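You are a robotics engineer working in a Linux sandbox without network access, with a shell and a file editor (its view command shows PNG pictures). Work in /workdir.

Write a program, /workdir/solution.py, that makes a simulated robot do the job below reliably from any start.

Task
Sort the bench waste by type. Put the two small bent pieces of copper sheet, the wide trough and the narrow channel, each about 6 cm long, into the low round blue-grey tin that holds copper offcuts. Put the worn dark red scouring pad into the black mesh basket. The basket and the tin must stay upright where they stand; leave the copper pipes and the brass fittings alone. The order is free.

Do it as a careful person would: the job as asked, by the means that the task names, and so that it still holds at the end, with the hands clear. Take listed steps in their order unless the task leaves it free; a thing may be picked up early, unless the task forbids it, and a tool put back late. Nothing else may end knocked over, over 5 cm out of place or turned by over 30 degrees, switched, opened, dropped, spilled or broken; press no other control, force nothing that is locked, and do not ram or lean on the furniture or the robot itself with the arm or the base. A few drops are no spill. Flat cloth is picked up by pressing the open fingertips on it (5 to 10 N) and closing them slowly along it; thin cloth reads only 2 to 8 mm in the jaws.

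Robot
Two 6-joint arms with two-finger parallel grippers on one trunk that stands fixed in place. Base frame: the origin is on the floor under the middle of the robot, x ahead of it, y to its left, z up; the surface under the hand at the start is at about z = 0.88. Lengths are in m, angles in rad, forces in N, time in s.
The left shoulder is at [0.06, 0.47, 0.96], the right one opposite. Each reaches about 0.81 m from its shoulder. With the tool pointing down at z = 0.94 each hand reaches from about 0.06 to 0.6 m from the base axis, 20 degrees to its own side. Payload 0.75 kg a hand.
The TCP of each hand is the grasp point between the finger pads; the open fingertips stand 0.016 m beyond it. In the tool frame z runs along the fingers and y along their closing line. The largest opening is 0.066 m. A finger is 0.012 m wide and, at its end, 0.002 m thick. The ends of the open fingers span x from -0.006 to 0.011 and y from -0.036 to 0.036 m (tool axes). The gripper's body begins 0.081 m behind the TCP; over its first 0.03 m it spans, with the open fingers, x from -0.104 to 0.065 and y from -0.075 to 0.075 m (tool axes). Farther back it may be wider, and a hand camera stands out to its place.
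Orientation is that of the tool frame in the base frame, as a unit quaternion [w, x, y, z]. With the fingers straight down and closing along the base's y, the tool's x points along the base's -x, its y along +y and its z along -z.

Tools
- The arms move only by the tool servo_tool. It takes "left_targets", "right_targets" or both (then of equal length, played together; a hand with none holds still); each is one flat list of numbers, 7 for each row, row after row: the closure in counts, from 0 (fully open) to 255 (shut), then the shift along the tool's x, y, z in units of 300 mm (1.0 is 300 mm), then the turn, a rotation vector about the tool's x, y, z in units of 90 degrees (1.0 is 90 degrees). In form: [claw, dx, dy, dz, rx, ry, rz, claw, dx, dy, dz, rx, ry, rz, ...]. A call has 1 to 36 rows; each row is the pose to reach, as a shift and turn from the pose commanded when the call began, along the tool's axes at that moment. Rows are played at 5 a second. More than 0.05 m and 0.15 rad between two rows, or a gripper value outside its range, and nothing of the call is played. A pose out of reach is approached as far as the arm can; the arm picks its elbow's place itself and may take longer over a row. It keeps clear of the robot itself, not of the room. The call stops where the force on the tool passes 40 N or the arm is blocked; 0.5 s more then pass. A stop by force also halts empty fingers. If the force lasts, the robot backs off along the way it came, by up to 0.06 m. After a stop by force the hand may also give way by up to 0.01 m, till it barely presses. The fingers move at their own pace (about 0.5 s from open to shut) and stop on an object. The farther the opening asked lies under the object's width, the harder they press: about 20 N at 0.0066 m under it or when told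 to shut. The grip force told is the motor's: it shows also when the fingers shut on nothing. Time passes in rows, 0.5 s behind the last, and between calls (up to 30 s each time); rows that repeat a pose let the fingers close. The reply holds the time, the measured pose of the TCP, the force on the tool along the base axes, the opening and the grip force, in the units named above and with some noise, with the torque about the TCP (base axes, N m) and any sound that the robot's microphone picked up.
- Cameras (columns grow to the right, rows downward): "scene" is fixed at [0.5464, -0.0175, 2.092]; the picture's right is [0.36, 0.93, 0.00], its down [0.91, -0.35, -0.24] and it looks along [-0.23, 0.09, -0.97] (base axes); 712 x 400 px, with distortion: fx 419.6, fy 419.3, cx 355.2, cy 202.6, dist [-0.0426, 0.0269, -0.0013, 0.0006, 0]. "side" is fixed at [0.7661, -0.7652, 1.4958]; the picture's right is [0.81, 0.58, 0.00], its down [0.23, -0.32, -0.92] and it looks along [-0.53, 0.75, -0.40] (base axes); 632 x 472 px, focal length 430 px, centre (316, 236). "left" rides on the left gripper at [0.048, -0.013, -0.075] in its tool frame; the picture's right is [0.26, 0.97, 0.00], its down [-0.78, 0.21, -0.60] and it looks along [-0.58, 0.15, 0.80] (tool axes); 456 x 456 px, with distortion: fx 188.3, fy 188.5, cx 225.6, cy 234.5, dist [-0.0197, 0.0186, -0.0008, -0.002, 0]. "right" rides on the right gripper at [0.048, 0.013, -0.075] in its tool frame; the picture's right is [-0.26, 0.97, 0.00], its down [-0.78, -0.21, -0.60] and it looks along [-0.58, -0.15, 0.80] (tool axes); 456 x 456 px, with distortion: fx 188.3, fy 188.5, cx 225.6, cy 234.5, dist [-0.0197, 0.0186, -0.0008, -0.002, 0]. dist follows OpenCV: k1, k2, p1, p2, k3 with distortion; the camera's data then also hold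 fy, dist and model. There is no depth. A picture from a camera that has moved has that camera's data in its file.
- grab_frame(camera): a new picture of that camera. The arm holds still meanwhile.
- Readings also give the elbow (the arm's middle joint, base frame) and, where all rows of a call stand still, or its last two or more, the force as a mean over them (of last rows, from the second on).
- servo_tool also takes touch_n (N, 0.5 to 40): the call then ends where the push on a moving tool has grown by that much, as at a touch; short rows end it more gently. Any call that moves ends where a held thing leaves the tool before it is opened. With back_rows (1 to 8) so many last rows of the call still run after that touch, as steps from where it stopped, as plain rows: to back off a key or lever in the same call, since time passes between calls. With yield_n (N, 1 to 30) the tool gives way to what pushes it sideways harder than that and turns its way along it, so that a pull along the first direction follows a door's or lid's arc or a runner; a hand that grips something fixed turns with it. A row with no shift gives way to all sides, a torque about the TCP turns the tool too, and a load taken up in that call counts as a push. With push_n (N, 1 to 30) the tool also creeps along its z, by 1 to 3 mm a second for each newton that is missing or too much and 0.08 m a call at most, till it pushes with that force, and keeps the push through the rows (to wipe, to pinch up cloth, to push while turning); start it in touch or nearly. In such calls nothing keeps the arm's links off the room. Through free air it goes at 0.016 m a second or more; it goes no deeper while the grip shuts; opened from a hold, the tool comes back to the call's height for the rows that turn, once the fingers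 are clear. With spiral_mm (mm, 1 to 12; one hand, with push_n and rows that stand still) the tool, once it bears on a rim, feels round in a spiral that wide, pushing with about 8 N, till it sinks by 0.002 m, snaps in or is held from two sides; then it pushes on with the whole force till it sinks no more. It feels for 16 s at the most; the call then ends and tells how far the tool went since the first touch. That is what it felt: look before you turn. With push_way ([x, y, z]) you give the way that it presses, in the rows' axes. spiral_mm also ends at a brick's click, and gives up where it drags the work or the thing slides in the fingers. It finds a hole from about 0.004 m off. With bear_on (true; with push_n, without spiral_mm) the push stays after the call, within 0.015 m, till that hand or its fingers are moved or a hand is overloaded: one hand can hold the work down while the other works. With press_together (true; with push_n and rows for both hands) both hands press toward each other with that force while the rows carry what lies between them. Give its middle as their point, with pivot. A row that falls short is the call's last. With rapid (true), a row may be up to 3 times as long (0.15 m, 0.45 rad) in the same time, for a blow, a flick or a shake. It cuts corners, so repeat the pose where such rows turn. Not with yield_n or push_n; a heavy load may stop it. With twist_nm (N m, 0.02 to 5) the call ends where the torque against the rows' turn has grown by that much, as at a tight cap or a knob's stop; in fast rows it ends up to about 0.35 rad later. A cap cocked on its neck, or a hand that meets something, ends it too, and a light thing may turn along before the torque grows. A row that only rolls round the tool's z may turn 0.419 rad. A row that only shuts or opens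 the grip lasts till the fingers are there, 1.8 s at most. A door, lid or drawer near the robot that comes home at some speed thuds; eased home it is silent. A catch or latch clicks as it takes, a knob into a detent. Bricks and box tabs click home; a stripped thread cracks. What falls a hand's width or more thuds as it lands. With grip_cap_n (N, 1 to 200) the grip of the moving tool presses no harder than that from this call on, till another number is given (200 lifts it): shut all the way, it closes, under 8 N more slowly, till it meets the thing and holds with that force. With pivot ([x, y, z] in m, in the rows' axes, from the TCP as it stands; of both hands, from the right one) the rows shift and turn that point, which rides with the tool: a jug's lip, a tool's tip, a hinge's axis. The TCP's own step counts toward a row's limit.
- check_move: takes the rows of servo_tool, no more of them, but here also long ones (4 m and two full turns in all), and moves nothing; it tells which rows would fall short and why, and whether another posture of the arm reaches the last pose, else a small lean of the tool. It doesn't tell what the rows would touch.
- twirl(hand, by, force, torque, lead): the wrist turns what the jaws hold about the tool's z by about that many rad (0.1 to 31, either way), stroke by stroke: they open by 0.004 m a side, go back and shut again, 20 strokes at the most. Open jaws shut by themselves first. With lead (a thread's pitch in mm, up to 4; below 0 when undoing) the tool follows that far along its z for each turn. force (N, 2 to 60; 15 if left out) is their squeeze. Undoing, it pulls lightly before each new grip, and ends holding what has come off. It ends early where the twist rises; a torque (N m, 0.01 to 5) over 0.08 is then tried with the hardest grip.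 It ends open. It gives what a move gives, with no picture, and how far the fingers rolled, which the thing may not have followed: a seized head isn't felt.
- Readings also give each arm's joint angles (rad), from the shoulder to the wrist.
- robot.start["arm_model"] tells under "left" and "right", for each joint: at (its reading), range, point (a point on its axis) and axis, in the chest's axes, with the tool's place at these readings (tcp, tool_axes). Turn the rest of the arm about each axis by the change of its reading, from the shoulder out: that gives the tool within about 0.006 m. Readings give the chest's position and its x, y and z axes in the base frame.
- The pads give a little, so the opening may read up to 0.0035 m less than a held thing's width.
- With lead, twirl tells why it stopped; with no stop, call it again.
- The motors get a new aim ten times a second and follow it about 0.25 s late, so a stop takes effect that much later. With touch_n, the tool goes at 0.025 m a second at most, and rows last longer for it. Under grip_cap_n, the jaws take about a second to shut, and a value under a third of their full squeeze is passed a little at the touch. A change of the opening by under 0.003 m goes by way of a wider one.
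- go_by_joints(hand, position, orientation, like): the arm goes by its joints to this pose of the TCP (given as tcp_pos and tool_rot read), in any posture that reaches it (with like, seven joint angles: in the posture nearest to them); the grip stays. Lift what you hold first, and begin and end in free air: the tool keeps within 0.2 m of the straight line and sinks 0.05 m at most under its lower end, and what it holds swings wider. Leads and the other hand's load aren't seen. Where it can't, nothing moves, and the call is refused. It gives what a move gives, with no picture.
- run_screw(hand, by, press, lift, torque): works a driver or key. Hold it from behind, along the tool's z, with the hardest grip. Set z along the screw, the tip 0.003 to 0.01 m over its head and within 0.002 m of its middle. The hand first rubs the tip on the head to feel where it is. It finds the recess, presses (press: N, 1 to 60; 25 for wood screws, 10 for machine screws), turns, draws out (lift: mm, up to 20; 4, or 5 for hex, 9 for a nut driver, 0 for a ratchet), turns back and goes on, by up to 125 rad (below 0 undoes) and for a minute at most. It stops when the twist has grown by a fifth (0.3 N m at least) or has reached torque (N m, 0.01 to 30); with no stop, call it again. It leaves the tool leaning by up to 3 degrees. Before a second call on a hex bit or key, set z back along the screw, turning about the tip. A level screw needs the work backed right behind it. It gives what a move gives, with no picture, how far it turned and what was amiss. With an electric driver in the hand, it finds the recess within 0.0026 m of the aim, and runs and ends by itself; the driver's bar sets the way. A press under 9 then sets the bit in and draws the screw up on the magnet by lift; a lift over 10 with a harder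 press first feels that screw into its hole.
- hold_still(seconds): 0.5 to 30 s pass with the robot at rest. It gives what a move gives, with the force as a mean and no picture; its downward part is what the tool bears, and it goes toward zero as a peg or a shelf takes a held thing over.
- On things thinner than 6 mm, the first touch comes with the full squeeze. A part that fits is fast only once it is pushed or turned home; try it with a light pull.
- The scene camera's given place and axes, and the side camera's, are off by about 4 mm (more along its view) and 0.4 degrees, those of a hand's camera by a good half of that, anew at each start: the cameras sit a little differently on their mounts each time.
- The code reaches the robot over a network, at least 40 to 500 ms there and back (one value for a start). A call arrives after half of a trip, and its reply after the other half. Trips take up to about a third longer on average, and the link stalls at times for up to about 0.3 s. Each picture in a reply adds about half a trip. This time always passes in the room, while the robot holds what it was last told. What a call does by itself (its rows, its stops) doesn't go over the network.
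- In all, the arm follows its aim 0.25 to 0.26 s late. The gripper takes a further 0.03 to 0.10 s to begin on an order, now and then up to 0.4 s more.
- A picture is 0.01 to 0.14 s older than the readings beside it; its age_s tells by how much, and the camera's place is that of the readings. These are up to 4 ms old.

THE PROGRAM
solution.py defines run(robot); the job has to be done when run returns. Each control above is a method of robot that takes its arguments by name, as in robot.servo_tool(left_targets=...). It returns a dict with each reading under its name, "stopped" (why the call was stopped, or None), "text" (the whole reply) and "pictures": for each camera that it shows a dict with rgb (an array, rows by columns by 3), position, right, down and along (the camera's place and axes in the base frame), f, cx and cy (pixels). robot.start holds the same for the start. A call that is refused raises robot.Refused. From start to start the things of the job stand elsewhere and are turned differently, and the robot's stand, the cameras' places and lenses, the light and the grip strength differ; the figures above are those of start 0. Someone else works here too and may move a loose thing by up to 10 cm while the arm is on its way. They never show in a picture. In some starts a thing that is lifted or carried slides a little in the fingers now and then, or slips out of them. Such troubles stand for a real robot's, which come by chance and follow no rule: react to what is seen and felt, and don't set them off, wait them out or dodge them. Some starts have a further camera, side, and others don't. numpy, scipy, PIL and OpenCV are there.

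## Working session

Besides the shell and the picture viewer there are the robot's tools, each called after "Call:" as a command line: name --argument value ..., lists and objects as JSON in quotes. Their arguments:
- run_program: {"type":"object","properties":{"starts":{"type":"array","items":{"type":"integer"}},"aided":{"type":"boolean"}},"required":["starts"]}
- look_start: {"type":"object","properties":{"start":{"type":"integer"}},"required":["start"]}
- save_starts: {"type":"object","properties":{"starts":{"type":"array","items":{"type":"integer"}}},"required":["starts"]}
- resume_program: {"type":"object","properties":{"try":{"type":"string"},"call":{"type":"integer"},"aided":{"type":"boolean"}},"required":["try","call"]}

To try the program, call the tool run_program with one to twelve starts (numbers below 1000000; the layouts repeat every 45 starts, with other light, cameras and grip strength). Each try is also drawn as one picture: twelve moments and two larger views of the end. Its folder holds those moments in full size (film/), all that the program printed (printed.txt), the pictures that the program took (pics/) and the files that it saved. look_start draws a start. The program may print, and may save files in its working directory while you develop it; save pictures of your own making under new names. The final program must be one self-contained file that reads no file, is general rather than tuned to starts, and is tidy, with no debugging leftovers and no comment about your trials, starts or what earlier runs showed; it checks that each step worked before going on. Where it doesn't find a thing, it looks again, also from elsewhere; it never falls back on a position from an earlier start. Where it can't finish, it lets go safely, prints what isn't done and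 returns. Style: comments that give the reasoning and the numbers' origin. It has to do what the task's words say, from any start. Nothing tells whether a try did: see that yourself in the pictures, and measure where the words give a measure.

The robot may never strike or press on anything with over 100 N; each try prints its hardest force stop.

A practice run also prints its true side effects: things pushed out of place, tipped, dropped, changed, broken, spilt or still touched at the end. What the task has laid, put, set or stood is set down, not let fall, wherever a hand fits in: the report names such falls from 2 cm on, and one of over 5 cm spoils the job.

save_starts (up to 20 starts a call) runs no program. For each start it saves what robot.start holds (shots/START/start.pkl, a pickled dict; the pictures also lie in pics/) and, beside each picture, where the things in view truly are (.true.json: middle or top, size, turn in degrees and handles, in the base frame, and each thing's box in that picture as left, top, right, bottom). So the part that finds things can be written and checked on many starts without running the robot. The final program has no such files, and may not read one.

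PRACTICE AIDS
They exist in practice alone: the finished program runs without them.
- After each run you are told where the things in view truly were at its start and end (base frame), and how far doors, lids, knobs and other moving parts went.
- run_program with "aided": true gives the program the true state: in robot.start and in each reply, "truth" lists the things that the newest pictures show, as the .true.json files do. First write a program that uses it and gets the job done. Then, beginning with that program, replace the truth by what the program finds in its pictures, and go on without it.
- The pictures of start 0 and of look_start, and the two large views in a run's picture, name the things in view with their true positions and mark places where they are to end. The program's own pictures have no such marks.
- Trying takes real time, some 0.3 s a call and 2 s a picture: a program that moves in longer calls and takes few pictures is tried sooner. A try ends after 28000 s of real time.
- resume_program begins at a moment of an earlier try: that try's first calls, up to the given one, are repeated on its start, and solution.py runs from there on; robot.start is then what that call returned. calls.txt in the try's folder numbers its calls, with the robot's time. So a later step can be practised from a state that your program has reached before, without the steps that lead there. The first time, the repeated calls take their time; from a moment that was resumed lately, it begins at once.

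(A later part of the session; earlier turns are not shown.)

```bash
cd /workdir; sed -n 830,1240p dev/main.py
```

```text
                    raise
            while len(knots) > 1 and effort(self.q, knots[1]) < effort(knots[0], knots[1]):
                knots = knots[1:]
        self.follow(knots, **how)

    def lift_to(self, height):
        if self.tip[2] < height - 0.015:
            self.go([raised(self.hand, self.q, height - self.tip[2])], step=0.02)

    def land(self, lowest):
        """Dips by 4 mm at a time till the fingertips stall or are down to that height.

        The force reading is too full of friction to tell a light touch. A joint can stick for
        one dip and then jump, so a stall must last for two.
        """
        aims, heights = [self.aim], [self.tip[2]]
        for count in range(int(np.ceil((self.tip[2] - lowest) / 0.004)) + 3):
            if heights[-1] < lowest + 0.002:
                return
            aims.append(raised(self.hand, aims[-1], -0.004))
            self.send(aims[-1:], [self.opening])
            heights.append(self.tip[2])
            if count > 1 and heights[-3] - heights[-1] < 0.0015:
                return self.send([aims[-3]], [self.opening])  # takes the pressure off again

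    def ease_up(self, height):
        """Rises by a few millimetres, feeling for the aim at which the shoulder breaks free."""
        goal, aim = self.tip[2] + height, self.aim.copy()
        aim[1] = self.q[1] + self.leads(self.q)[0][1]
        for shortfall in np.arange(0.008, -0.016, -0.002):
            self.send([raised(self.hand, aim, -shortfall)], [self.opening])
            if self.tip[2] > goal:
                return

    def jaws(self, opening, rows=1):
        """Opens or shuts in so many steps. Shutting on a thing that shifts can stop the call."""
        for _ in range(3):
            try:
                openings = [*np.linspace(self.gap, opening, rows + 1)[1:], opening]
                return self.send([self.aim] * len(openings), openings)
            except Stopped:
                rows = 1
        raise Setback("the jaws do not move")

    def bunch(self, side):
        """Pins the pad with 7 N under one finger while the one on that side sweeps it up.

        The hand shifts by half the jaws' travel, so that the pinning finger stands still.
        """
        openings = np.clip(np.linspace(1.4, -0.15, 20), 0, 1) * FULL_GAP
        tip, tool = tip_at(self.hand, self.aim), tool_pose(self.hand, self.aim)[1]
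        closed = FULL_GAP - np.maximum(openings, SIZES["pad"][2])
        tips = tip - side * closed[:, None] / 2 * tool[:, 1]
        try:
            self.send(posture(self.hand, tips, tool), openings, press=7)
        except Stopped:
            self.jaws(0.0)
        self.aim = self.q.copy()


# --------------------------------------------------------------------------------- the job

SURE, LIKELY = 0.62, 0.35  # from overhead the things score 0.7 to 0.9, pipes and tools under 0.55
HOVER, LOW_HOVER = 0.085, 0.035
ROUNDS = 30  # three things, each with a slide and a grip, five times over


class Job:
    def __init__(self, robot):
        self.robot = robot
        self.arms = {hand: Arm(robot, hand) for hand in SHOULDERS}
        self.room = None
        self.pieces_in_tin = 0
        self.pad_in_basket = False
        self.other_copper = 0.0  # overhead map of pipes and the like, once the pieces are known
        self.ruled_out = []      # places where a closer look found nothing of the job
        self.tried = []          # postures in which a hand has come down
        self.misses = 0          # grips since a thing was last delivered
        self.turns = dict.fromkeys(SIZES, 0)

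    def picture(self, camera):
        return self.robot.grab_frame(camera=camera)["pictures"][camera]

    def watch_basket(self):
        """The basket is the one thing the arms could knock over, and someone may move it."""
        moved = False
        for _ in range(5):
            basket, _ = find_basket(self.picture("scene"), self.room.basket)
            if apart(basket, self.room.basket) < 0.012:
                break
            self.room.basket, moved = basket, True
            self.robot.hold_still(seconds=1.0)  # it may still be on its way
        if moved:
            raise Setback("the basket has been moved")

    def travel(self, arm, goal, opening=None, pad=False):
        """Goes by a clear route, with a look at the basket before each stretch that passes it."""
        gap = max(arm.gap, opening or 0)
        route = plan_route(self.room, arm.hand, arm.q, goal, gap, pad)
        path = np.array(subdivide(arm.hand, [arm.q, *route], 0.025 if pad else 0.035))
        near = apart(np.array(links(arm.hand, path)[:3]), self.room.basket).min(0) < 0.3
        stretches = 1 + len(path) // 14 if near.any() else 1
        for part in np.array_split(np.arange(len(path)), stretches):
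            if near[part].any() and len(path) > 4:
                self.watch_basket()
            arm.go(list(path[part]), step=0.04, opening=opening)

    def park(self, arm):
        if effort(arm.q, parked(arm.hand)) > 0.1:
            arm.lift_to(BENCH + 0.07)
            self.travel(arm, parked(arm.hand), opening=0.03)

    def pictures(self):
        """The overhead picture, then others for as long as something is missing."""
        yield self.picture("scene")
        if "side" in self.robot.start["pictures"]:
            yield self.picture("side")
        for hand, arm in self.arms.items():
            for outward in (-0.4, -0.9):  # parked, the hands are above everything
                arm.go([parked(hand, outward)])
                picture = arm.look()
                arm.go([parked(hand)])
                yield picture

    def survey(self):
        """Finds basket and tin, and the things that still lie on the bench."""
        room = None
        for picture in self.pictures():
            room = room or Room(picture, self.tried)
            if room.basket is None:
                basket, score = find_basket(picture)
                room.basket = basket if score > 0.35 else None
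            if room.tin is None:
                tin, score = find_tin(picture)
                room.tin = tin if score > 0.55 else None
            if room.basket is not None and room.tin is not None and self.spot(room, picture):
                break
        if room.basket is None or room.tin is None:
            raise Setback("the basket or the tin cannot be found")
        self.room = room

    def spot(self, room, picture):
        """Adds the things in this picture to the room; tells whether all are accounted for."""
        overhead = picture is room.picture
        view = whole_bench(picture, BENCH + 0.006)
        in_basket = apart(view.points, room.basket) < BASKET_FOOT
        self.pad_in_basket |= bool((view.red * in_basket).sum() * view.step ** 2 > 0.0015)
        reach = np.min([apart(view.points, shoulder) for shoulder in SHOULDERS.values()], 0)
        allowed = (view.seen & ~in_basket & (apart(view.points, room.tin) > TIN_RADIUS + 0.005)
                   & (room.at(room.inland, view.points) > 0) & (reach < 0.8))
        for place in self.ruled_out:
            allowed &= apart(view.points, place) > 0.03
        if overhead:  # so a piece that has slipped shows even among the pipes
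            view.copper *= 1 - self.other_copper
            view.foreign *= 1 - self.other_copper
        pieces = view.pieces(allowed, view.foreign)
        if overhead and not np.any(self.other_copper) and pieces[1].score > SURE:
            aside = np.all([piece.beyond(view.points) > 0.01 for piece in pieces], 0)
            self.other_copper = np.float32(view.blur(view.copper, 0.002) > 0.12) * aside

        complete = True
        for names, found, missing in ((["pad"], view.pads(allowed), 1 - self.pad_in_basket),
                                      (PIECES, pieces, 2 - self.pieces_in_tin)):
            known = [thing for thing in room.things if thing.name in names]
            for thing in found:
                new = overhead or all(apart(thing.centre, other.centre) > 0.06 for other in known)
                needed = (LIKELY if overhead and len(known) < missing else SURE)
                if new and len(known) < len(names) and thing.score > needed:
                    known.append(thing)
                    # The other cameras look aslant, so what they find counts as unconfirmed.
                    room.things.append(thing if overhead else replace(thing, score=LIKELY))
            complete &= len(known) >= missing
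        return complete

    def sight(self, picture, thing):
        """The thing as the hand's camera has it, which is what counts for the fingers."""
        pad = thing.name == "pad"
        view = View(picture, thing.centre + SIZES[thing.name][2] / 2 * UP, 0.16, 0.0015)
        # Seen aslant a pipe can pass for a piece, so one that has moved far is sought from above.
        allowed = ((apart(view.points, thing.centre) < (0.12 if pad else 0.04)) & view.seen
                   & (apart(view.points, self.room.tin) > TIN_RADIUS))
        for match in view.pads(allowed) if pad else view.pieces(allowed, view.copper)[:1]:
            # From close by the pieces score over 0.7 and a coil of pipe up to 0.6.
            if match.score > (0.45 if thing.score > SURE or pad else 0.66):
                return replace(match, score=max(match.score, thing.score))
        if thing.score < SURE:
            self.ruled_out.append(thing.centre)
        raise Setback(f"no {thing.name} where it was seen")

    def close_look(self, picture, arm, thing, touch):
        """From just above, the view is so flat that it tells left from right best."""
        if thing.name == "pad":
            behind_outer_finger = arm.tip + arm.tool @ [0.05, touch.side * FULL_GAP / 2, 0]
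            seen = near_corner(picture, thing, behind_outer_finger)
        else:
            seen = self.sight(picture, thing)
        shift, across = seen.centre - thing.centre, arm.tool[:, 1] * [1, 1, 0]
        if np.linalg.norm(shift) > MOVED:
            return seen
        return replace(thing, centre=thing.centre + (shift + (shift @ across) * across) / 2)

    def come_down(self, thing, touch, replan):
        """Closes in on a thing by sight, planning anew at each look, and lands the fingertips."""
        arm, surveyed, low = self.arms[touch.hand], thing, False
        for _ in range(6):
            self.travel(arm, raised(arm.hand, touch.q, LOW_HOVER) if low
                        else overlooking(arm.hand, touch.q, HOVER), opening=max(touch.gap, 0.045))
            picture = arm.look()
            earlier = touch
            try:
                seen = (self.close_look(picture, arm, thing, touch) if low
                        else self.sight(picture, thing))
                touch = replan(self.room.as_seen(surveyed, seen), seen, touch.q)
                if np.isinf(touch.cost):
                    raise Setback(f"the {thing.name} lies out of reach")
            except Setback:
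                self.tried.append(earlier.q)
                raise
            thing, error = seen, apart(seen.centre, thing.centre)
            settled = effort(touch.q, earlier.q) < 0.2 and error < MOVED
            # A fingertip cannot miss the pad's top, so sliding it needs no close look.
            if settled and (low or (thing.name == "pad" and touch.way is not None)):
                break
            low = settled
        else:
            raise Setback(f"the {thing.name} cannot be made out")
        self.tried.append(touch.q)
        self.land(arm, touch, 0.028)
        if thing.name in PIECES and touch.way is None:
            # A stretched arm sags up to 0.01 m more than it reads. If the bench is met early, the
            # camera was that much lower, and the piece is nearer than it seemed.
            tip = tip_at(arm.hand, touch.q)
            sightline = np.asarray(picture["position"]) - thing.centre
            shift = sightline * (arm.tip[2] - tip[2]) / sightline[2]
            corrected = posture(arm.hand, tip + shift, tool_pose(arm.hand, touch.q)[1])
            if np.hypot(*shift[:2]) > 0.006 and np.isfinite(corrected).all():
                touch = replace(touch, q=corrected)
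                self.land(arm, touch, 0.02)
        return arm, thing, touch

    @staticmethod
    def land(arm, touch, height):
        """The bench is known to 5 mm and the arm arrives within 7 mm; the rest is felt."""
        arm.go([raised(arm.hand, touch.q, height), raised(arm.hand, touch.q, 0.013)],
               step=0.012, opening=touch.gap)
        arm.land(tip_at(arm.hand, touch.q)[2] - 0.012)

    def slide(self, thing, touch):
        arm, thing, touch = self.come_down(
            thing, touch, lambda room, seen, near: plan_slide(room, seen, [touch.hand], near))
        arm.follow(list(touch.way[1:] + arm.q - touch.q), step=0.006, press=2)

    def grip_piece(self, arm):
        """Shuts the jaws on a piece that lies between the fingertips.

        Held by its two edges, the trough rolls out of the jaws. Lifted a little, one finger
        passes over its flat side and the upturned side is pinched, which holds. Upside down it
        has no such side, so every third try does without.
        """
        arm.jaws(0.0, rows=4)
        for _ in range(2):
            if arm.gap > 0.02 and self.misses % 3:
                arm.jaws(arm.gap + 0.008)
                arm.ease_up(0.002)
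                arm.jaws(0.0, rows=4)

    def holds(self, arm):
        """The pad's edge and the trough's side can read under 1 mm; then the camera tells."""
        return arm.gap > 0.004 or in_hand(arm.look(), arm.tip, arm.tool)[0]

    def carry(self, thing, touch):
        arm, thing, touch = self.come_down(thing, touch, plan_grip)
        pad = thing.name == "pad"
        self.misses += 1
        if pad:
            arm.bunch(touch.side)
        else:
            self.grip_piece(arm)
        for attempt in range(4):
            try:
                arm.lift_to(BENCH + (0.11 if pad else 0.075))
                # Bunched, the pad reads 4 to 8 mm. With less it hangs by its edge alone, which
                # is risked only on every third try.
                loose = pad and attempt == 0 and arm.gap < 0.0035 and self.misses % 3
                if loose or not self.holds(arm):
                    break
                if pad:
                    self.put_in_basket(arm)
                else:
                    self.put_in_tin(arm, np.arcsin(-tool_pose(arm.hand, touch.q)[1][2, 0]))
                self.misses = 0
                return
            except Setback as setback:
                print(f"Carrying the {thing.name}: {setback}.")
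        # In case something is in the jaws after all, they open only back down at the bench.
        self.travel(arm, raised(arm.hand, touch.q, 0.11 if pad else HOVER), pad=pad)
        arm.go([raised(arm.hand, touch.q, 0.022 if pad else 0.013)], step=0.015)
        arm.jaws(touch.gap, rows=2)
        raise Setback(f"the {thing.name} was not delivered")

    def over_tin(self, arm):
        """Brings the hand upright over the tin; gives the hand's picture and the tool's axes."""
        room, hand = self.room, arm.hand
        for _ in range(4):
            tools = tool_axes(bearing(hand, room.tin) + np.radians(np.arange(-150, 151, 30)), 0.0)
            # 0.015 m past the middle, the fingers hide less of the rim from the camera.
            tips = room.tin + (TIN_TOP - BENCH + 0.045) * UP - 0.015 * tools[..., 0]
            q = posture(hand, tips, tools)
            cost = room.strain(hand, q, 0.02) + 0.1 * np.nan_to_num(effort(q, arm.q))
            if cost.min() > 1.5:
                raise Setback("the tin is out of reach")
            self.travel(arm, q[np.argmin(cost)])
            picture = arm.look()
            tin, score = tin_below(picture, room.tin, arm.tip)
            confirmed = score > 0.6 and apart(tin, room.tin) < 0.025  # the tin scores over 0.75
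            if score <= 0.6:
                tin, score = find_tin(self.picture("scene"))
            if score > 0.55:
                room.tin = tin
            if confirmed:
                return picture, tools[np.argmin(cost)]
        raise Setback("the tin cannot be made out")

    def put_in_tin(self, arm, tilt):
        """Only upright do the fingers fit in; a piece gripped with a tilt now slopes that much."""
        picture, tool = self.over_tin(arm)
        held, aside = in_hand(picture, arm.tip, arm.tool)
        pinched = arm.gap < 0.004
        # Pinched by its side, the trough reaches 0.01 m under the fingertips, and to one side.
        hang = SIZES["trough"][0] / 2 * abs(np.sin(tilt)) + (0.01 if pinched else 0.002)
        goal = self.room.tin - pinched * np.clip(0.9 * aside, -0.012, 0.012) * tool[:, 1]
        # A sloping piece settles toward its upper end, which is not to come to rest on the rim.
        goal -= 0.01 * np.sin(tilt) * tool[:, 0]
        goal[2] = OFFCUT_TOP + 0.003 + hang
        # From 0.015 m above that it feels its way, since the other piece may lie there.
        heights = np.append(np.arange(arm.tip[2] - goal[2] - 0.005, 0.02, -0.012), 0.015)
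        try:
            arm.go(list(posture(arm.hand, goal + heights[:, None] * UP, tool)), step=0.012)
            arm.land(goal[2])
        except Stopped:
            if arm.tip[2] > TIN_TOP + hang:
                raise
        arm.jaws(arm.gap + 0.012, rows=2)
        self.pieces_in_tin += int(held or not pinched)
        arm.go(list(posture(arm.hand, arm.tip + np.array([[0.02], [0.04], [0.07]]) * UP, arm.tool)),
               step=0.015)

    def put_in_basket(self, arm):
        descent = plan_descent(self.room, arm.hand)
        self.travel(arm, descent[0], pad=True)
        self.watch_basket()
        try:
            arm.go(list(descent[1:]), step=0.02)
            arm.jaws(0.025, rows=2)
        finally:
            arm.go(list(descent[np.argmin(effort(descent, arm.q))::-1]), step=0.03)

    def advance(self):
        """Moves the first thing that can be moved; tells whether there was one.

        After four turns a thing lets the others go first.
        """
        for thing in sorted(self.room.things, key=lambda thing: self.turns[thing.name] // 4):
            self.turns[thing.name] += 1
            self.room.focus(thing)
            grip = plan_grip(self.room, thing)
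            if grip.cost > 0.3:
                slide = plan_slide(self.room, thing, list(SHOULDERS))
                if slide.cost < grip.cost:
                    self.slide(thing, slide)
                    return True
            if np.isfinite(grip.cost):
                self.carry(thing, grip)
                return True
        return False

    def work(self):
        # The open fingers may start astride the basket's rim, so they first go straight up.
        for arm in self.arms.values():
            arm.go([posture(arm.hand, arm.tip + 0.045 * UP, arm.tool), parked(arm.hand)])
        for rounds_left in range(ROUNDS, -1, -1):
            try:
                for arm in self.arms.values():
                    self.park(arm)
                self.survey()
                if not rounds_left or not self.advance():
                    return
            except Setback as setback:
                print(f"Looking again: {setback}.")

    def report(self):
        lying = [thing.name for thing in self.room.things] if self.room else []
        undone = [f"the {name} still lies on the bench" for name in lying]
        if not self.pad_in_basket and "pad" not in lying:
            undone.append("the pad is seen neither in the basket nor on the bench")
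        if self.pieces_in_tin + sum(name in PIECES for name in lying) < len(PIECES):
            undone.append("a copper piece was not set down in the tin, nor is it seen on the bench")
        print("Not done: " + "; ".join(undone) + "." if undone else "All sorted.")


def run(robot):
    job = Job(robot)
    try:
        job.work()
    except Setback as setback:
        print(f"Giving up: {setback}.")
    job.report()
```

Call:
run_program --starts '[113,120,122,107,108,121,123,109,105,92,103,118]' --aided true

```text
start 113: the program ran to its end; ended at 224 s after 117 calls; force stops 0; side effects: none; picture: runs/038_start113/film.png
truly, at the start (base frame, m): copper trough middle [0.555, -0.036, 0.884], turned -23.0 degrees; scrap tin middle [0.373, -0.297, 0.903], turned -69.0 degrees; copper channel middle [0.535, -0.127, 0.884], turned -127.0 degrees; scouring pad middle [0.4, 0.03, 0.886]; waste paper basket middle [0.383, 0.258, 1.025], turned -9.0 degrees; wire brush middle [0.31, 0.57, 0.9], turned -88.0 degrees; pipe offcut middle [0.358, -0.303, 0.887], turned -69.0 degrees; pipe offcut middle [0.374, -0.297, 0.887], turned -69.0 degrees; pipe offcut middle [0.389, -0.291, 0.887], turned -69.0 degrees; copper boiler plate middle [0.549, 0.51, 0.883], turned -90.0 degrees; union nut on the bent pipe middle [0.575, -0.314, 0.885], turned -90.0 degrees; steel parts tray middle [0.59, -0.61, 0.891], turned 0.0 degrees; steel cab side middle [0.547, 0.68, 0.881], turned -90.0 degrees; pressure gauge middle [0.602, -0.267, 0.89], turned -89.0 degrees; bent copper pipe middle [0.61, -0.333, 0.887], turned -90.0 degrees; timer dial middle [0.671, 0.536, 0.918], turned to 0.0 degrees (shut 0.0, open 120.0)
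truly, at the end (base frame, m): copper trough middle [0.367, -0.3, 0.897], turned -31.0 degrees; scrap tin middle [0.373, -0.297, 0.903], turned -69.0 degrees; copper channel middle [0.381, -0.3, 0.893], turned -139.0 degrees; scouring pad middle [0.376, 0.274, 0.89]; waste paper basket middle [0.383, 0.258, 1.025], turned -9.0 degrees; wire brush middle [0.31, 0.57, 0.9], turned -88.0 degrees; vice jaw middle [0.264, 0.9, 0.948], slid to 0.0 (shut 0.0, open 0.08); pen middle [0.35, -0.83, 0.885], turned -85.0 degrees
truly, parts that move: timer dial turns from 0 (shut) to 120 (open) degrees: 0 at the start, 0 to 0 on the way, 0 at the end; vice jaw slides from 0 (shut) to 80 (open) mm: 0 at the start, 0 to 0 on the way, 0 at the end; valve adjuster turns from -180 (shut) to 180 (open) degrees: -0 at the start, -0 to -0 on the way, -0 at the end; valve adjuster turns from -180 (shut) to 180 (open) degrees: 0 at the start, 0 to 0 on the way, 0 at the end; valve adjuster turns from -180 (shut) to 180 (open) degrees: -0 at the start, -0 to -0 on the way, -0 at the end; pump lever turns from 0 (shut) to 30 (open) degrees: -0 at the start, -0 to -0 on the way, -0 at the end; start button slides from 0 (shut) to 3 (open) mm: -0 at the start, -0 to -0 on the way, -0 at the end
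All sorted.

start 120: the program ran to its end; ended at 214 s after 115 calls; force stops 0; side effects: none; picture: runs/038_start120/film.png
truly, at the start (base frame, m): copper trough middle [0.549, -0.136, 0.884], turned -104.0 degrees; scrap tin middle [0.431, -0.302, 0.903], turned -93.0 degrees; copper channel middle [0.55, -0.202, 0.884], turned -167.0 degrees; scouring pad middle [0.405, -0.173, 0.886]; waste paper basket middle [0.426, 0.092, 1.025], turned -144.0 degrees; wire brush middle [0.31, 0.47, 0.9], turned -88.0 degrees; pipe offcut middle [0.415, -0.302, 0.887], turned -93.0 degrees; pipe offcut middle [0.431, -0.302, 0.887], turned -93.0 degrees; pipe offcut middle [0.448, -0.303, 0.887], turned -93.0 degrees; copper boiler plate middle [0.549, 0.41, 0.883], turned -90.0 degrees; union nut on the gauge pipe middle [0.533, -0.356, 0.886], turned -89.0 degrees; steel cab side middle [0.547, 0.58, 0.881], turned -90.0 degrees; union nut on the bent pipe middle [0.575, -0.414, 0.885], turned -90.0 degrees; vice jaw middle [0.264, 0.8, 0.948], slid to 0.0 (shut 0.0, open 0.08); pressure gauge middle [0.602, -0.367, 0.89], turned -89.0 degrees; thick copper pipe middle [0.594, -0.345, 0.887], turned -90.0 degrees
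truly, at the end (base frame, m): copper trough middle [0.426, -0.305, 0.893], turned -71.0 degrees; scrap tin middle [0.431, -0.302, 0.903], turned -93.0 degrees; copper channel middle [0.43, -0.316, 0.895], turned 172.0 degrees; scouring pad middle [0.391, 0.101, 0.89]; waste paper basket middle [0.426, 0.092, 1.025], turned -144.0 degrees; wire brush middle [0.31, 0.47, 0.9], turned -88.0 degrees; vice jaw middle [0.264, 0.8, 0.948], slid to 0.0 (shut 0.0, open 0.08); vice screw bar middle [0.185, 0.8, 0.926], turned to 0.0 degrees (shut 0.0, open 200.0)
truly, parts that move: vice jaw slides from 0 (shut) to 80 (open) mm: 0 at the start, 0 to 0 on the way, 0 at the end; vice screw bar turns from 0 (shut) to 200 (open) degrees: 0 at the start, 0 to 0 on the way, 0 at the end; valve adjuster turns from -180 (shut) to 180 (open) degrees: 0 at the start, 0 to 0 on the way, -0 at the end; timer dial turns from 0 (shut) to 120 (open) degrees: 0 at the start, 0 to 0 on the way, 0 at the end; start button slides from 0 (shut) to 3 (open) mm: -0 at the start, -0 to -0 on the way, -0 at the end; bath lid turns from 0 (shut) to 105 (open) degrees: -0 at the start, -0 to -0 on the way, -0 at the end; valve lever turns from 0 (shut) to 60 (open) degrees: -0 at the start, -0 to -0 on the way, -0 at the end; valve adjuster turns from -180 (shut) to 180 (open) degrees: 0 at the start, 0 to 0 on the way, 0 at the end
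All sorted.

start 122: the program ran to its end; ended at 237 s after 134 calls; force stops 0; side effects: none; picture: runs/038_start122/film.png
truly, at the start (base frame, m): copper trough middle [0.591, -0.07, 0.884], turned 21.0 degrees; scrap tin middle [0.379, -0.279, 0.903], turned -79.0 degrees; copper channel middle [0.52, -0.12, 0.884], turned -90.0 degrees; scouring pad middle [0.428, -0.091, 0.886]; waste paper basket middle [0.427, 0.158, 1.025], turned 169.0 degrees; wire brush middle [0.31, 0.57, 0.9], turned -88.0 degrees; pipe offcut middle [0.363, -0.283, 0.887], turned -79.0 degrees; pipe offcut middle [0.38, -0.279, 0.887], turned -79.0 degrees; pipe offcut middle [0.396, -0.276, 0.887], turned -79.0 degrees; copper boiler plate middle [0.549, 0.51, 0.883], turned -90.0 degrees; union nut on the bent pipe middle [0.575, -0.314, 0.885], turned -90.0 degrees; union nut on the gauge pipe middle [0.533, -0.256, 0.886], turned -89.0 degrees; steel parts tray middle [0.59, -0.61, 0.891], turned 0.0 degrees; steel cab side middle [0.547, 0.68, 0.881], turned -90.0 degrees; pressure gauge middle [0.602, -0.267, 0.89], turned -89.0 degrees; bent copper pipe middle [0.61, -0.333, 0.887], turned -90.0 degrees
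truly, at the end (base frame, m): copper trough middle [0.388, -0.287, 0.895], turned -21.0 degrees; scrap tin middle [0.379, -0.28, 0.903], turned -79.0 degrees; copper channel middle [0.375, -0.272, 0.899], turned -105.0 degrees; scouring pad middle [0.404, 0.19, 0.89]; waste paper basket middle [0.427, 0.158, 1.025], turned 169.0 degrees; wire brush middle [0.31, 0.57, 0.9], turned -88.0 degrees; vice jaw middle [0.264, 0.9, 0.948], slid to 0.0 (shut 0.0, open 0.08); pen middle [0.35, -0.83, 0.885], turned -85.0 degrees; copper boiler plate middle [0.549, 0.51, 0.883], turned -90.0 degrees
truly, parts that move: vice jaw slides from 0 (shut) to 80 (open) mm: 0 at the start, 0 to 0 on the way, 0 at the end; valve adjuster turns from -180 (shut) to 180 (open) degrees: 0 at the start, 0 to 0 on the way, 0 at the end; valve adjuster turns from -180 (shut) to 180 (open) degrees: -0 at the start, -0 to -0 on the way, -0 at the end; valve adjuster turns from -180 (shut) to 180 (open) degrees: 0 at the start, 0 to 0 on the way, -0 at the end; valve spindle slides from 0 (shut) to 2 (open) mm: -0 at the start, -0 to -0 on the way, -0 at the end; valve lever turns from 0 (shut) to 60 (open) degrees: -0 at the start, -0 to -0 on the way, -0 at the end
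Looking again: the channel was not delivered.
All sorted.

start 107: the program ran to its end; ended at 250 s after 131 calls; force stops 0; side effects: none; picture: runs/038_start107/film.png
truly, at the start (base frame, m): copper trough middle [0.502, -0.011, 0.884], turned -101.0 degrees; scrap tin middle [0.288, -0.369, 0.903], turned 109.0 degrees; copper channel middle [0.483, -0.148, 0.884], turned -109.0 degrees; scouring pad middle [0.386, -0.126, 0.886]; waste paper basket middle [0.413, 0.195, 1.025], turned 12.0 degrees; wire brush middle [0.26, 0.52, 0.9], turned -88.0 degrees; pipe offcut middle [0.271, -0.374, 0.887], turned 109.0 degrees; pipe offcut middle [0.287, -0.369, 0.887], turned 109.0 degrees; pipe offcut middle [0.303, -0.363, 0.887], turned 109.0 degrees; copper boiler plate middle [0.499, 0.46, 0.883], turned -90.0 degrees; union nut on the bent pipe middle [0.525, -0.364, 0.885], turned -90.0 degrees; steel cab side middle [0.497, 0.63, 0.881], turned -90.0 degrees; pressure gauge middle [0.552, -0.317, 0.89], turned -89.0 degrees; bent copper pipe middle [0.56, -0.383, 0.887], turned -90.0 degrees; thick copper pipe middle [0.544, -0.295, 0.887], turned -90.0 degrees; timer dial middle [0.621, 0.486, 0.918], turned to 0.0 degrees (shut 0.0, open 120.0)
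truly, at the end (base frame, m): copper trough middle [0.293, -0.365, 0.894], turned -170.0 degrees; scrap tin middle [0.291, -0.368, 0.903], turned 108.0 degrees; copper channel middle [0.283, -0.372, 0.899], turned -27.0 degrees; scouring pad middle [0.375, 0.216, 0.89]; waste paper basket middle [0.413, 0.195, 1.025], turned 12.0 degrees; wire brush middle [0.26, 0.52, 0.9], turned -88.0 degrees; vice jaw middle [0.214, 0.85, 0.948], slid to 0.0 (shut 0.0, open 0.08); pipe offcut middle [0.306, -0.365, 0.887], turned 113.0 degrees; steel cab side middle [0.497, 0.63, 0.881], turned -90.0 degrees; copper boiler plate middle [0.499, 0.46, 0.883], turned -90.0 degrees; vice screw bar middle [0.135, 0.85, 0.926], turned to 0.0 degrees (shut 0.0, open 200.0); steel parts tray middle [0.54, -0.66, 0.891], turned 0.0 degrees
truly, parts that move: timer dial turns from 0 (shut) to 120 (open) degrees: 0 at the start, 0 to 0 on the way, 0 at the end; vice jaw slides from 0 (shut) to 80 (open) mm: 0 at the start, 0 to 0 on the way, 0 at the end; vice screw bar turns from 0 (shut) to 200 (open) degrees: 0 at the start, 0 to 0 on the way, 0 at the end; valve adjuster turns from -180 (shut) to 180 (open) degrees: -0 at the start, -0 to -0 on the way, 0 at the end; bath lid turns from 0 (shut) to 105 (open) degrees: -0 at the start, -0 to -0 on the way, -0 at the end; start button slides from 0 (shut) to 3 (open) mm: -0 at the start, -0 to -0 on the way, -0 at the end; valve adjuster turns from -180 (shut) to 180 (open) degrees: 0 at the start, 0 to 0 on the way, 0 at the end; valve spindle slides from 0 (shut) to 2 (open) mm: -0 at the start, -0 to -0 on the way, -0 at the end
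All sorted.

start 108: the program ran to its end; ended at 268 s after 142 calls; force stops 0; side effects: none; picture: runs/038_start108/film.png
truly, at the start (base frame, m): copper trough middle [0.589, -0.14, 0.884], turned 86.0 degrees; scrap tin middle [0.374, -0.277, 0.903], turned 151.0 degrees; copper channel middle [0.566, -0.065, 0.884], turned -71.0 degrees; scouring pad middle [0.493, -0.092, 0.886]; waste paper basket middle [0.498, 0.16, 1.025], turned -6.0 degrees; wire brush middle [0.36, 0.52, 0.9], turned -88.0 degrees; pipe offcut middle [0.365, -0.292, 0.887], turned 151.0 degrees; pipe offcut middle [0.373, -0.277, 0.887], turned 151.0 degrees; pipe offcut middle [0.382, -0.262, 0.887], turned 151.0 degrees; copper boiler plate middle [0.599, 0.46, 0.883], turned -90.0 degrees; union nut on the gauge pipe middle [0.583, -0.306, 0.886], turned -89.0 degrees; steel cab side middle [0.597, 0.63, 0.881], turned -90.0 degrees; vice jaw middle [0.314, 0.85, 0.948], slid to 0.0 (shut 0.0, open 0.08); union nut on the bent pipe middle [0.625, -0.364, 0.885], turned -90.0 degrees; vice screw bar middle [0.235, 0.85, 0.926], turned to 0.0 degrees (shut 0.0, open 200.0)
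truly, at the end (base frame, m): copper trough middle [0.371, -0.276, 0.894], turned 27.0 degrees; scrap tin middle [0.374, -0.278, 0.903], turned 151.0 degrees; copper channel middle [0.383, -0.28, 0.898], turned -21.0 degrees; scouring pad middle [0.46, 0.169, 0.919]; waste paper basket middle [0.498, 0.16, 1.025], turned -6.0 degrees; wire brush middle [0.36, 0.52, 0.9], turned -88.0 degrees; vice jaw middle [0.314, 0.85, 0.948], slid to 0.0 (shut 0.0, open 0.08); vice screw bar middle [0.235, 0.85, 0.926], turned to 0.0 degrees (shut 0.0, open 200.0)
truly, parts that move: vice jaw slides from 0 (shut) to 80 (open) mm: 0 at the start, 0 to 0 on the way, 0 at the end; vice screw bar turns from 0 (shut) to 200 (open) degrees: 0 at the start, 0 to 0 on the way, 0 at the end; valve adjuster turns from -180 (shut) to 180 (open) degrees: 0 at the start, 0 to 0 on the way, 0 at the end; valve adjuster turns from -180 (shut) to 180 (open) degrees: -0 at the start, -0 to -0 on the way, -0 at the end; valve adjuster turns from -180 (shut) to 180 (open) degrees: 0 at the start, 0 to 0 on the way, -0 at the end; timer dial turns from 0 (shut) to 120 (open) degrees: 0 at the start, 0 to 0 on the way, 0 at the end; bath lid turns from 0 (shut) to 105 (open) degrees: -0 at the start, -0 to -0 on the way, -0 at the end; valve lever turns from 0 (shut) to 60 (open) degrees: -0 at the start, -0 to -0 on the way, -0 at the end
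Looking again: no channel where it was seen.
All sorted.

start 121: the program ran to its end; ended at 213 s after 115 calls; force stops 0; side effects: none; picture: runs/038_start121/film.png
truly, at the start (base frame, m): copper trough middle [0.483, -0.122, 0.884], turned -56.0 degrees; scrap tin middle [0.305, -0.398, 0.903], turned -139.0 degrees; copper channel middle [0.565, -0.177, 0.884], turned 7.0 degrees; scouring pad middle [0.361, -0.211, 0.886]; waste paper basket middle [0.397, 0.181, 1.025], turned 82.0 degrees; wire brush middle [0.26, 0.52, 0.9], turned -88.0 degrees; pipe offcut middle [0.316, -0.411, 0.887], turned -139.0 degrees; pipe offcut middle [0.305, -0.399, 0.887], turned -139.0 degrees; pipe offcut middle [0.294, -0.386, 0.887], turned -139.0 degrees; copper boiler plate middle [0.499, 0.46, 0.883], turned -90.0 degrees; union nut on the bent pipe middle [0.525, -0.364, 0.885], turned -90.0 degrees; steel cab side middle [0.497, 0.63, 0.881], turned -90.0 degrees; pressure gauge middle [0.552, -0.317, 0.89], turned -89.0 degrees; bent copper pipe middle [0.56, -0.383, 0.887], turned -90.0 degrees; thick copper pipe middle [0.544, -0.295, 0.887], turned -90.0 degrees; timer dial middle [0.621, 0.486, 0.918], turned to 0.0 degrees (shut 0.0, open 120.0)
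truly, at the end (base frame, m): copper trough middle [0.305, -0.401, 0.893], turned -44.0 degrees; scrap tin middle [0.305, -0.398, 0.903], turned -139.0 degrees; copper channel middle [0.305, -0.402, 0.896], turned 5.0 degrees; scouring pad middle [0.384, 0.208, 0.89]; waste paper basket middle [0.397, 0.181, 1.025], turned 82.0 degrees; wire brush middle [0.26, 0.52, 0.9], turned -88.0 degrees; vice jaw middle [0.214, 0.85, 0.948], slid to 0.0 (shut 0.0, open 0.08); pipe offcut middle [0.294, -0.386, 0.887], turned -138.0 degrees; steel cab side middle [0.497, 0.63, 0.881], turned -90.0 degrees; vice screw bar middle [0.135, 0.85, 0.926], turned to 0.0 degrees (shut 0.0, open 200.0); copper boiler plate middle [0.499, 0.46, 0.883], turned -90.0 degrees
truly, parts that move: timer dial turns from 0 (shut) to 120 (open) degrees: 0 at the start, 0 to 0 on the way, 0 at the end; vice jaw slides from 0 (shut) to 80 (open) mm: 0 at the start, 0 to 0 on the way, 0 at the end; vice screw bar turns from 0 (shut) to 200 (open) degrees: 0 at the start, 0 to 0 on the way, 0 at the end; valve adjuster turns from -180 (shut) to 180 (open) degrees: -0 at the start, -0 to -0 on the way, -0 at the end; valve adjuster turns from -180 (shut) to 180 (open) degrees: 0 at the start, 0 to 0 on the way, 0 at the end; valve adjuster turns from -180 (shut) to 180 (open) degrees: -0 at the start, -0 to -0 on the way, 0 at the end; bath lid turns from 0 (shut) to 105 (open) degrees: -0 at the start, -0 to -0 on the way, -0 at the end; start button slides from 0 (shut) to 3 (open) mm: -0 at the start, -0 to -0 on the way, -0 at the end
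All sorted.

start 123: the program ran to its end; ended at 266 s after 148 calls; force stops 0; side effects: none; picture: runs/038_start123/film.png
truly, at the start (base frame, m): copper trough middle [0.531, -0.001, 0.884], turned -92.0 degrees; scrap tin middle [0.323, -0.295, 0.903], turned -180.0 degrees; copper channel middle [0.539, -0.076, 0.884], turned -151.0 degrees; scouring pad middle [0.332, 0.011, 0.886]; waste paper basket middle [0.425, 0.247, 1.025], turned 86.0 degrees; wire brush middle [0.26, 0.62, 0.9], turned -88.0 degrees; pipe offcut middle [0.323, -0.313, 0.887], turned -180.0 degrees; pipe offcut middle [0.323, -0.296, 0.887], turned -180.0 degrees; pipe offcut middle [0.323, -0.279, 0.887], turned -180.0 degrees; copper boiler plate middle [0.499, 0.56, 0.883], turned -90.0 degrees; steel parts tray middle [0.54, -0.56, 0.891], turned 0.0 degrees; pen middle [0.3, -0.78, 0.885], turned -85.0 degrees; index card middle [0.385, -0.765, 0.88], turned -87.0 degrees; timer dial middle [0.621, 0.586, 0.918], turned to 0.0 degrees (shut 0.0, open 120.0); union nut on the gauge pipe middle [0.483, -0.206, 0.886], turned -89.0 degrees; steel cab side middle [0.497, 0.73, 0.881], turned -90.0 degrees
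truly, at the end (base frame, m): copper trough middle [0.318, -0.295, 0.894], turned -71.0 degrees; scrap tin middle [0.323, -0.295, 0.903], turned -180.0 degrees; copper channel middle [0.322, -0.305, 0.899], turned -95.0 degrees; scouring pad middle [0.39, 0.284, 0.89]; waste paper basket middle [0.425, 0.247, 1.025], turned 85.0 degrees; wire brush middle [0.26, 0.62, 0.9], turned -88.0 degrees; pen middle [0.3, -0.78, 0.885], turned -85.0 degrees; index card middle [0.385, -0.765, 0.88], turned -87.0 degrees; copper boiler plate middle [0.499, 0.56, 0.883], turned -90.0 degrees; pump lever middle [0.584, -0.78, 1.033], turned to -0.0 degrees (shut 0.0, open 30.0); steel parts tray middle [0.54, -0.56, 0.891], turned 0.0 degrees; steel cab side middle [0.497, 0.73, 0.881], turned -90.0 degrees
truly, parts that move: timer dial turns from 0 (shut) to 120 (open) degrees: 0 at the start, 0 to 0 on the way, 0 at the end; pump lever turns from 0 (shut) to 30 (open) degrees: -0 at the start, -0 to -0 on the way, -0 at the end; valve adjuster turns from -180 (shut) to 180 (open) degrees: 0 at the start, 0 to 0 on the way, -0 at the end; valve adjuster turns from -180 (shut) to 180 (open) degrees: 0 at the start, 0 to 0 on the way, 0 at the end; valve adjuster turns from -180 (shut) to 180 (open) degrees: -0 at the start, -0 to -0 on the way, -0 at the end; valve lever turns from 0 (shut) to 60 (open) degrees: -0 at the start, -0 to -0 on the way, -0 at the end; pump ram slides from -1 (shut) to 20 (open) mm: 0 at the start, 0 to 0 on the way, 0 at the end; valve spindle slides from 0 (shut) to 2 (open) mm: -0 at the start, -0 to -0 on the way, -0 at the end
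Looking again: no channel where it was seen.
Carrying the channel: stopped in row 9 (right hand): the held thing left the tool; the commanded pose is now the measured one.
Looking again: the channel was not delivered.
All sorted.

start 109: the program ran to its end; ended at 144 s after 92 calls; force stops 0; side effects: none; picture: runs/038_start109/film.png
truly, at the start (base frame, m): copper trough middle [0.584, -0.068, 0.884], turned 121.0 degrees; scrap tin middle [0.417, -0.301, 0.903], turned -63.0 degrees; copper channel middle [0.658, -0.195, 0.884], turned 6.0 degrees; scouring pad middle [0.426, -0.088, 0.886]; waste paper basket middle [0.472, 0.177, 1.025], turned -148.0 degrees; wire brush middle [0.36, 0.52, 0.9], turned -88.0 degrees; pipe offcut middle [0.402, -0.309, 0.887], turned -63.0 degrees; pipe offcut middle [0.418, -0.301, 0.887], turned -63.0 degrees; pipe offcut middle [0.433, -0.293, 0.887], turned -63.0 degrees; copper boiler plate middle [0.599, 0.46, 0.883], turned -90.0 degrees; steel cab side middle [0.597, 0.63, 0.881], turned -90.0 degrees; vice jaw middle [0.314, 0.85, 0.948], slid to 0.0 (shut 0.0, open 0.08); union nut on the bent pipe middle [0.625, -0.364, 0.885], turned -90.0 degrees; vice screw bar middle [0.235, 0.85, 0.926], turned to 0.0 degrees (shut 0.0, open 200.0)
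truly, at the end (base frame, m): copper trough middle [0.416, -0.3, 0.893], turned 110.0 degrees; scrap tin middle [0.416, -0.301, 0.903], turned -63.0 degrees; copper channel middle [0.407, -0.291, 0.9], turned 30.0 degrees; scouring pad middle [0.426, 0.191, 0.89]; waste paper basket middle [0.472, 0.177, 1.025], turned -148.0 degrees; wire brush middle [0.36, 0.52, 0.9], turned -88.0 degrees; vice jaw middle [0.314, 0.85, 0.948], slid to 0.0 (shut 0.0, open 0.08); vice screw bar middle [0.235, 0.85, 0.926], turned to 0.0 degrees (shut 0.0, open 200.0)
truly, parts that move: vice jaw slides from 0 (shut) to 80 (open) mm: 0 at the start, 0 to 0 on the way, 0 at the end; vice screw bar turns from 0 (shut) to 200 (open) degrees: 0 at the start, 0 to 0 on the way, 0 at the end; valve adjuster turns from -180 (shut) to 180 (open) degrees: 0 at the start, 0 to 0 on the way, 0 at the end; valve adjuster turns from -180 (shut) to 180 (open) degrees: -0 at the start, -0 to -0 on the way, -0 at the end; valve adjuster turns from -180 (shut) to 180 (open) degrees: 0 at the start, 0 to 0 on the way, -0 at the end; timer dial turns from 0 (shut) to 120 (open) degrees: 0 at the start, 0 to 0 on the way, 0 at the end; bath lid turns from 0 (shut) to 105 (open) degrees: -0 at the start, -0 to -0 on the way, -0 at the end; valve lever turns from 0 (shut) to 60 (open) degrees: -0 at the start, -0 to -0 on the way, -0 at the end
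All sorted.

start 105: the program ran to its end; ended at 204 s after 104 calls; force stops 0; side effects: none; picture: runs/038_start105/film.png
truly, at the start (base frame, m): copper trough middle [0.486, -0.071, 0.884], turned -167.0 degrees; scrap tin middle [0.394, -0.278, 0.903], turned 98.0 degrees; copper channel middle [0.546, -0.162, 0.884], turned 70.0 degrees; scouring pad middle [0.292, -0.117, 0.886]; waste paper basket middle [0.392, 0.174, 1.025], turned 72.0 degrees; wire brush middle [0.26, 0.52, 0.9], turned -88.0 degrees; copper boiler plate middle [0.499, 0.46, 0.883], turned -90.0 degrees; pipe offcut middle [0.377, -0.28, 0.887], turned 98.0 degrees; pipe offcut middle [0.393, -0.278, 0.887], turned 98.0 degrees; pipe offcut middle [0.41, -0.275, 0.887], turned 98.0 degrees; union nut on the bent pipe middle [0.525, -0.364, 0.885], turned -90.0 degrees; steel cab side middle [0.497, 0.63, 0.881], turned -90.0 degrees; pressure gauge middle [0.552, -0.317, 0.89], turned -89.0 degrees; bent copper pipe middle [0.56, -0.383, 0.887], turned -90.0 degrees; thick copper pipe middle [0.544, -0.295, 0.887], turned -90.0 degrees; timer dial middle [0.621, 0.486, 0.918], turned to 0.0 degrees (shut 0.0, open 120.0)
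truly, at the end (base frame, m): copper trough middle [0.398, -0.277, 0.894], turned 177.0 degrees; scrap tin middle [0.394, -0.278, 0.903], turned 99.0 degrees; copper channel middle [0.383, -0.278, 0.897], turned 134.0 degrees; scouring pad middle [0.353, 0.191, 0.89]; waste paper basket middle [0.392, 0.174, 1.025], turned 72.0 degrees; wire brush middle [0.26, 0.52, 0.9], turned -88.0 degrees; vice jaw middle [0.214, 0.85, 0.948], slid to 0.0 (shut 0.0, open 0.08); steel cab side middle [0.497, 0.63, 0.881], turned -90.0 degrees; copper boiler plate middle [0.499, 0.46, 0.883], turned -90.0 degrees; steel parts tray middle [0.54, -0.66, 0.891], turned 0.0 degrees
truly, parts that move: timer dial turns from 0 (shut) to 120 (open) degrees: 0 at the start, 0 to 0 on the way, 0 at the end; vice jaw slides from 0 (shut) to 80 (open) mm: 0 at the start, 0 to 0 on the way, 0 at the end; vice screw bar turns from 0 (shut) to 200 (open) degrees: 0 at the start, 0 to 0 on the way, 0 at the end; start button slides from 0 (shut) to 3 (open) mm: -0 at the start, -0 to -0 on the way, -0 at the end; bath lid turns from 0 (shut) to 105 (open) degrees: -0 at the start, -0 to -0 on the way, -0 at the end; valve adjuster turns from -180 (shut) to 180 (open) degrees: 0 at the start, 0 to 0 on the way, 0 at the end; valve spindle slides from 0 (shut) to 2 (open) mm: -0 at the start, -0 to -0 on the way, -0 at the end; valve adjuster turns from -180 (shut) to 180 (open) degrees: -0 at the start, -0 to -0 on the way, -0 at the end
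Looking again: no channel where it was seen.
All sorted.

start 92: the program ran to its end; ended at 352 s after 194 calls; force stops 0; side effects: none; picture: runs/038_start92/film.png
truly, at the start (base frame, m): copper trough middle [0.511, 0.039, 0.884], turned 105.0 degrees; scrap tin middle [0.401, -0.325, 0.903], turned -15.0 degrees; copper channel middle [0.514, -0.04, 0.884], turned -61.0 degrees; scouring pad middle [0.296, -0.036, 0.886]; waste paper basket middle [0.427, 0.235, 1.025], turned -94.0 degrees; wire brush middle [0.26, 0.57, 0.9], turned -88.0 degrees; pipe offcut middle [0.397, -0.341, 0.887], turned -15.0 degrees; pipe offcut middle [0.402, -0.325, 0.887], turned -15.0 degrees; pipe offcut middle [0.406, -0.308, 0.887], turned -15.0 degrees; copper boiler plate middle [0.499, 0.51, 0.883], turned -90.0 degrees; union nut on the bent pipe middle [0.525, -0.314, 0.885], turned -90.0 degrees; steel parts tray middle [0.54, -0.61, 0.891], turned 0.0 degrees; steel cab side middle [0.497, 0.68, 0.881], turned -90.0 degrees; timer dial middle [0.621, 0.536, 0.918], turned to 0.0 degrees (shut 0.0, open 120.0); bent copper pipe middle [0.56, -0.333, 0.887], turned -90.0 degrees; pressure gauge middle [0.552, -0.267, 0.89], turned -89.0 degrees
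truly, at the end (base frame, m): copper trough middle [0.406, -0.329, 0.893], turned 89.0 degrees; scrap tin middle [0.401, -0.325, 0.903], turned -15.0 degrees; copper channel middle [0.402, -0.319, 0.9], turned -84.0 degrees; scouring pad middle [0.393, 0.264, 0.89]; waste paper basket middle [0.427, 0.235, 1.025], turned -94.0 degrees; wire brush middle [0.26, 0.57, 0.9], turned -88.0 degrees; copper boiler plate middle [0.499, 0.51, 0.883], turned -90.0 degrees; steel cab side middle [0.497, 0.68, 0.881], turned -90.0 degrees; pen middle [0.3, -0.83, 0.885], turned -85.0 degrees; vice jaw middle [0.214, 0.9, 0.948], slid to 0.0 (shut 0.0, open 0.08); steel parts tray middle [0.54, -0.61, 0.891], turned 0.0 degrees; index card middle [0.385, -0.815, 0.88], turned -87.0 degrees
truly, parts that move: timer dial turns from 0 (shut) to 120 (open) degrees: 0 at the start, 0 to 0 on the way, 0 at the end; vice jaw slides from 0 (shut) to 80 (open) mm: 0 at the start, 0 to 0 on the way, 0 at the end; pump lever turns from 0 (shut) to 30 (open) degrees: -0 at the start, -0 to -0 on the way, -0 at the end; valve adjuster turns from -180 (shut) to 180 (open) degrees: 0 at the start, 0 to 0 on the way, -0 at the end; valve adjuster turns from -180 (shut) to 180 (open) degrees: 0 at the start, 0 to 0 on the way, 0 at the end; valve adjuster turns from -180 (shut) to 180 (open) degrees: -0 at the start, -0 to -0 on the way, -0 at the end; bath lid turns from 0 (shut) to 105 (open) degrees: -0 at the start, -0 to -0 on the way, -0 at the end; valve spindle slides from 0 (shut) to 2 (open) mm: -0 at the start, -0 to -0 on the way, -0 at the end
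Carrying the channel: stopped in row 3 (right hand): the held thing left the tool; the commanded pose is now the measured one.
Looking again: the channel was not delivered.
Looking again: no channel where it was seen.
All sorted.

start 103: the program ran to its end; ended at 220 s after 121 calls; force stops 0; side effects: none; picture: runs/038_start103/film.png
truly, at the start (base frame, m): copper trough middle [0.61, -0.007, 0.884], turned 30.0 degrees; scrap tin middle [0.387, -0.219, 0.903], turned 130.0 degrees; copper channel middle [0.577, -0.087, 0.884], turned -34.0 degrees; scouring pad middle [0.488, -0.086, 0.886]; waste paper basket middle [0.456, 0.203, 1.025], turned -92.0 degrees; wire brush middle [0.36, 0.62, 0.9], turned -88.0 degrees; pipe offcut middle [0.373, -0.23, 0.887], turned 130.0 degrees; pipe offcut middle [0.386, -0.219, 0.887], turned 130.0 degrees; pipe offcut middle [0.399, -0.208, 0.887], turned 130.0 degrees; copper boiler plate middle [0.599, 0.56, 0.883], turned -90.0 degrees; pen middle [0.4, -0.78, 0.885], turned -85.0 degrees; steel parts tray middle [0.64, -0.56, 0.891], turned 0.0 degrees; index card middle [0.485, -0.765, 0.88], turned -87.0 degrees
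truly, at the end (base frame, m): copper trough middle [0.388, -0.219, 0.895], turned 16.0 degrees; scrap tin middle [0.387, -0.22, 0.903], turned 130.0 degrees; copper channel middle [0.382, -0.218, 0.903], turned -23.0 degrees; scouring pad middle [0.439, 0.223, 0.919]; waste paper basket middle [0.456, 0.203, 1.025], turned -92.0 degrees; wire brush middle [0.36, 0.62, 0.9], turned -88.0 degrees; pen middle [0.4, -0.78, 0.885], turned -85.0 degrees
truly, parts that move: valve adjuster turns from -180 (shut) to 180 (open) degrees: 0 at the start, 0 to 0 on the way, -0 at the end; valve lever turns from 0 (shut) to 60 (open) degrees: -0 at the start, -0 to -0 on the way, -0 at the end; valve adjuster turns from -180 (shut) to 180 (open) degrees: 0 at the start, 0 to 0 on the way, 0 at the end; valve adjuster turns from -180 (shut) to 180 (open) degrees: -0 at the start, -0 to -0 on the way, -0 at the end
All sorted.

start 118: the program ran to its end; ended at 300 s after 150 calls; force stops 0; side effects: none; picture: runs/038_start118/film.png
truly, at the start (base frame, m): copper trough middle [0.527, 0.114, 0.884], turned -118.0 degrees; scrap tin middle [0.372, -0.189, 0.903], turned 13.0 degrees; copper channel middle [0.477, 0.026, 0.884], turned 115.0 degrees; scouring pad middle [0.272, 0.062, 0.886]; waste paper basket middle [0.346, 0.331, 1.025], turned -103.0 degrees; pen middle [0.3, -0.68, 0.885], turned -85.0 degrees; index card middle [0.385, -0.665, 0.88], turned -87.0 degrees; steel parts tray middle [0.54, -0.46, 0.891], turned 0.0 degrees; pump lever middle [0.584, -0.68, 1.033], turned to -0.0 degrees (shut 0.0, open 30.0); blanking plug middle [0.595, -0.585, 0.916], turned -90.0 degrees; copper boiler plate middle [0.499, 0.66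, 0.883], turned -90.0 degrees; pipe offcut middle [0.372, -0.188, 0.887], turned 13.0 degrees; wire brush middle [0.26, 0.72, 0.9], turned -88.0 degrees; pipe offcut middle [0.368, -0.172, 0.887], turned 13.0 degrees; rubber stamp middle [0.37, -0.8, 0.919], turned -80.0 degrees; timer dial middle [0.621, 0.686, 0.918], turned to 0.0 degrees (shut 0.0, open 120.0)
truly, at the end (base frame, m): copper trough middle [0.37, -0.195, 0.895], turned -135.0 degrees; scrap tin middle [0.372, -0.189, 0.903], turned 13.0 degrees; copper channel middle [0.375, -0.189, 0.888], turned -167.0 degrees; scouring pad middle [0.307, 0.359, 0.89]; waste paper basket middle [0.346, 0.331, 1.025], turned -103.0 degrees; wire brush middle [0.26, 0.72, 0.9], turned -88.0 degrees; pen middle [0.3, -0.68, 0.885], turned -85.0 degrees; index card middle [0.385, -0.665, 0.88], turned -87.0 degrees; pump lever middle [0.584, -0.68, 1.033], turned to -0.0 degrees (shut 0.0, open 30.0); rubber stamp middle [0.37, -0.8, 0.919], turned -80.0 degrees; copper boiler plate middle [0.499, 0.66, 0.883], turned -90.0 degrees; blanking plug middle [0.595, -0.585, 0.916], turned -90.0 degrees
truly, parts that move: pump lever turns from 0 (shut) to 30 (open) degrees: -0 at the start, -0 to -0 on the way, -0 at the end; timer dial turns from 0 (shut) to 120 (open) degrees: 0 at the start, 0 to 0 on the way, 0 at the end; valve adjuster turns from -180 (shut) to 180 (open) degrees: -0 at the start, -0 to -0 on the way, -0 at the end; valve adjuster turns from -180 (shut) to 180 (open) degrees: 0 at the start, 0 to 0 on the way, 0 at the end; valve adjuster turns from -180 (shut) to 180 (open) degrees: -0 at the start, -0 to -0 on the way, -0 at the end
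All sorted.
```

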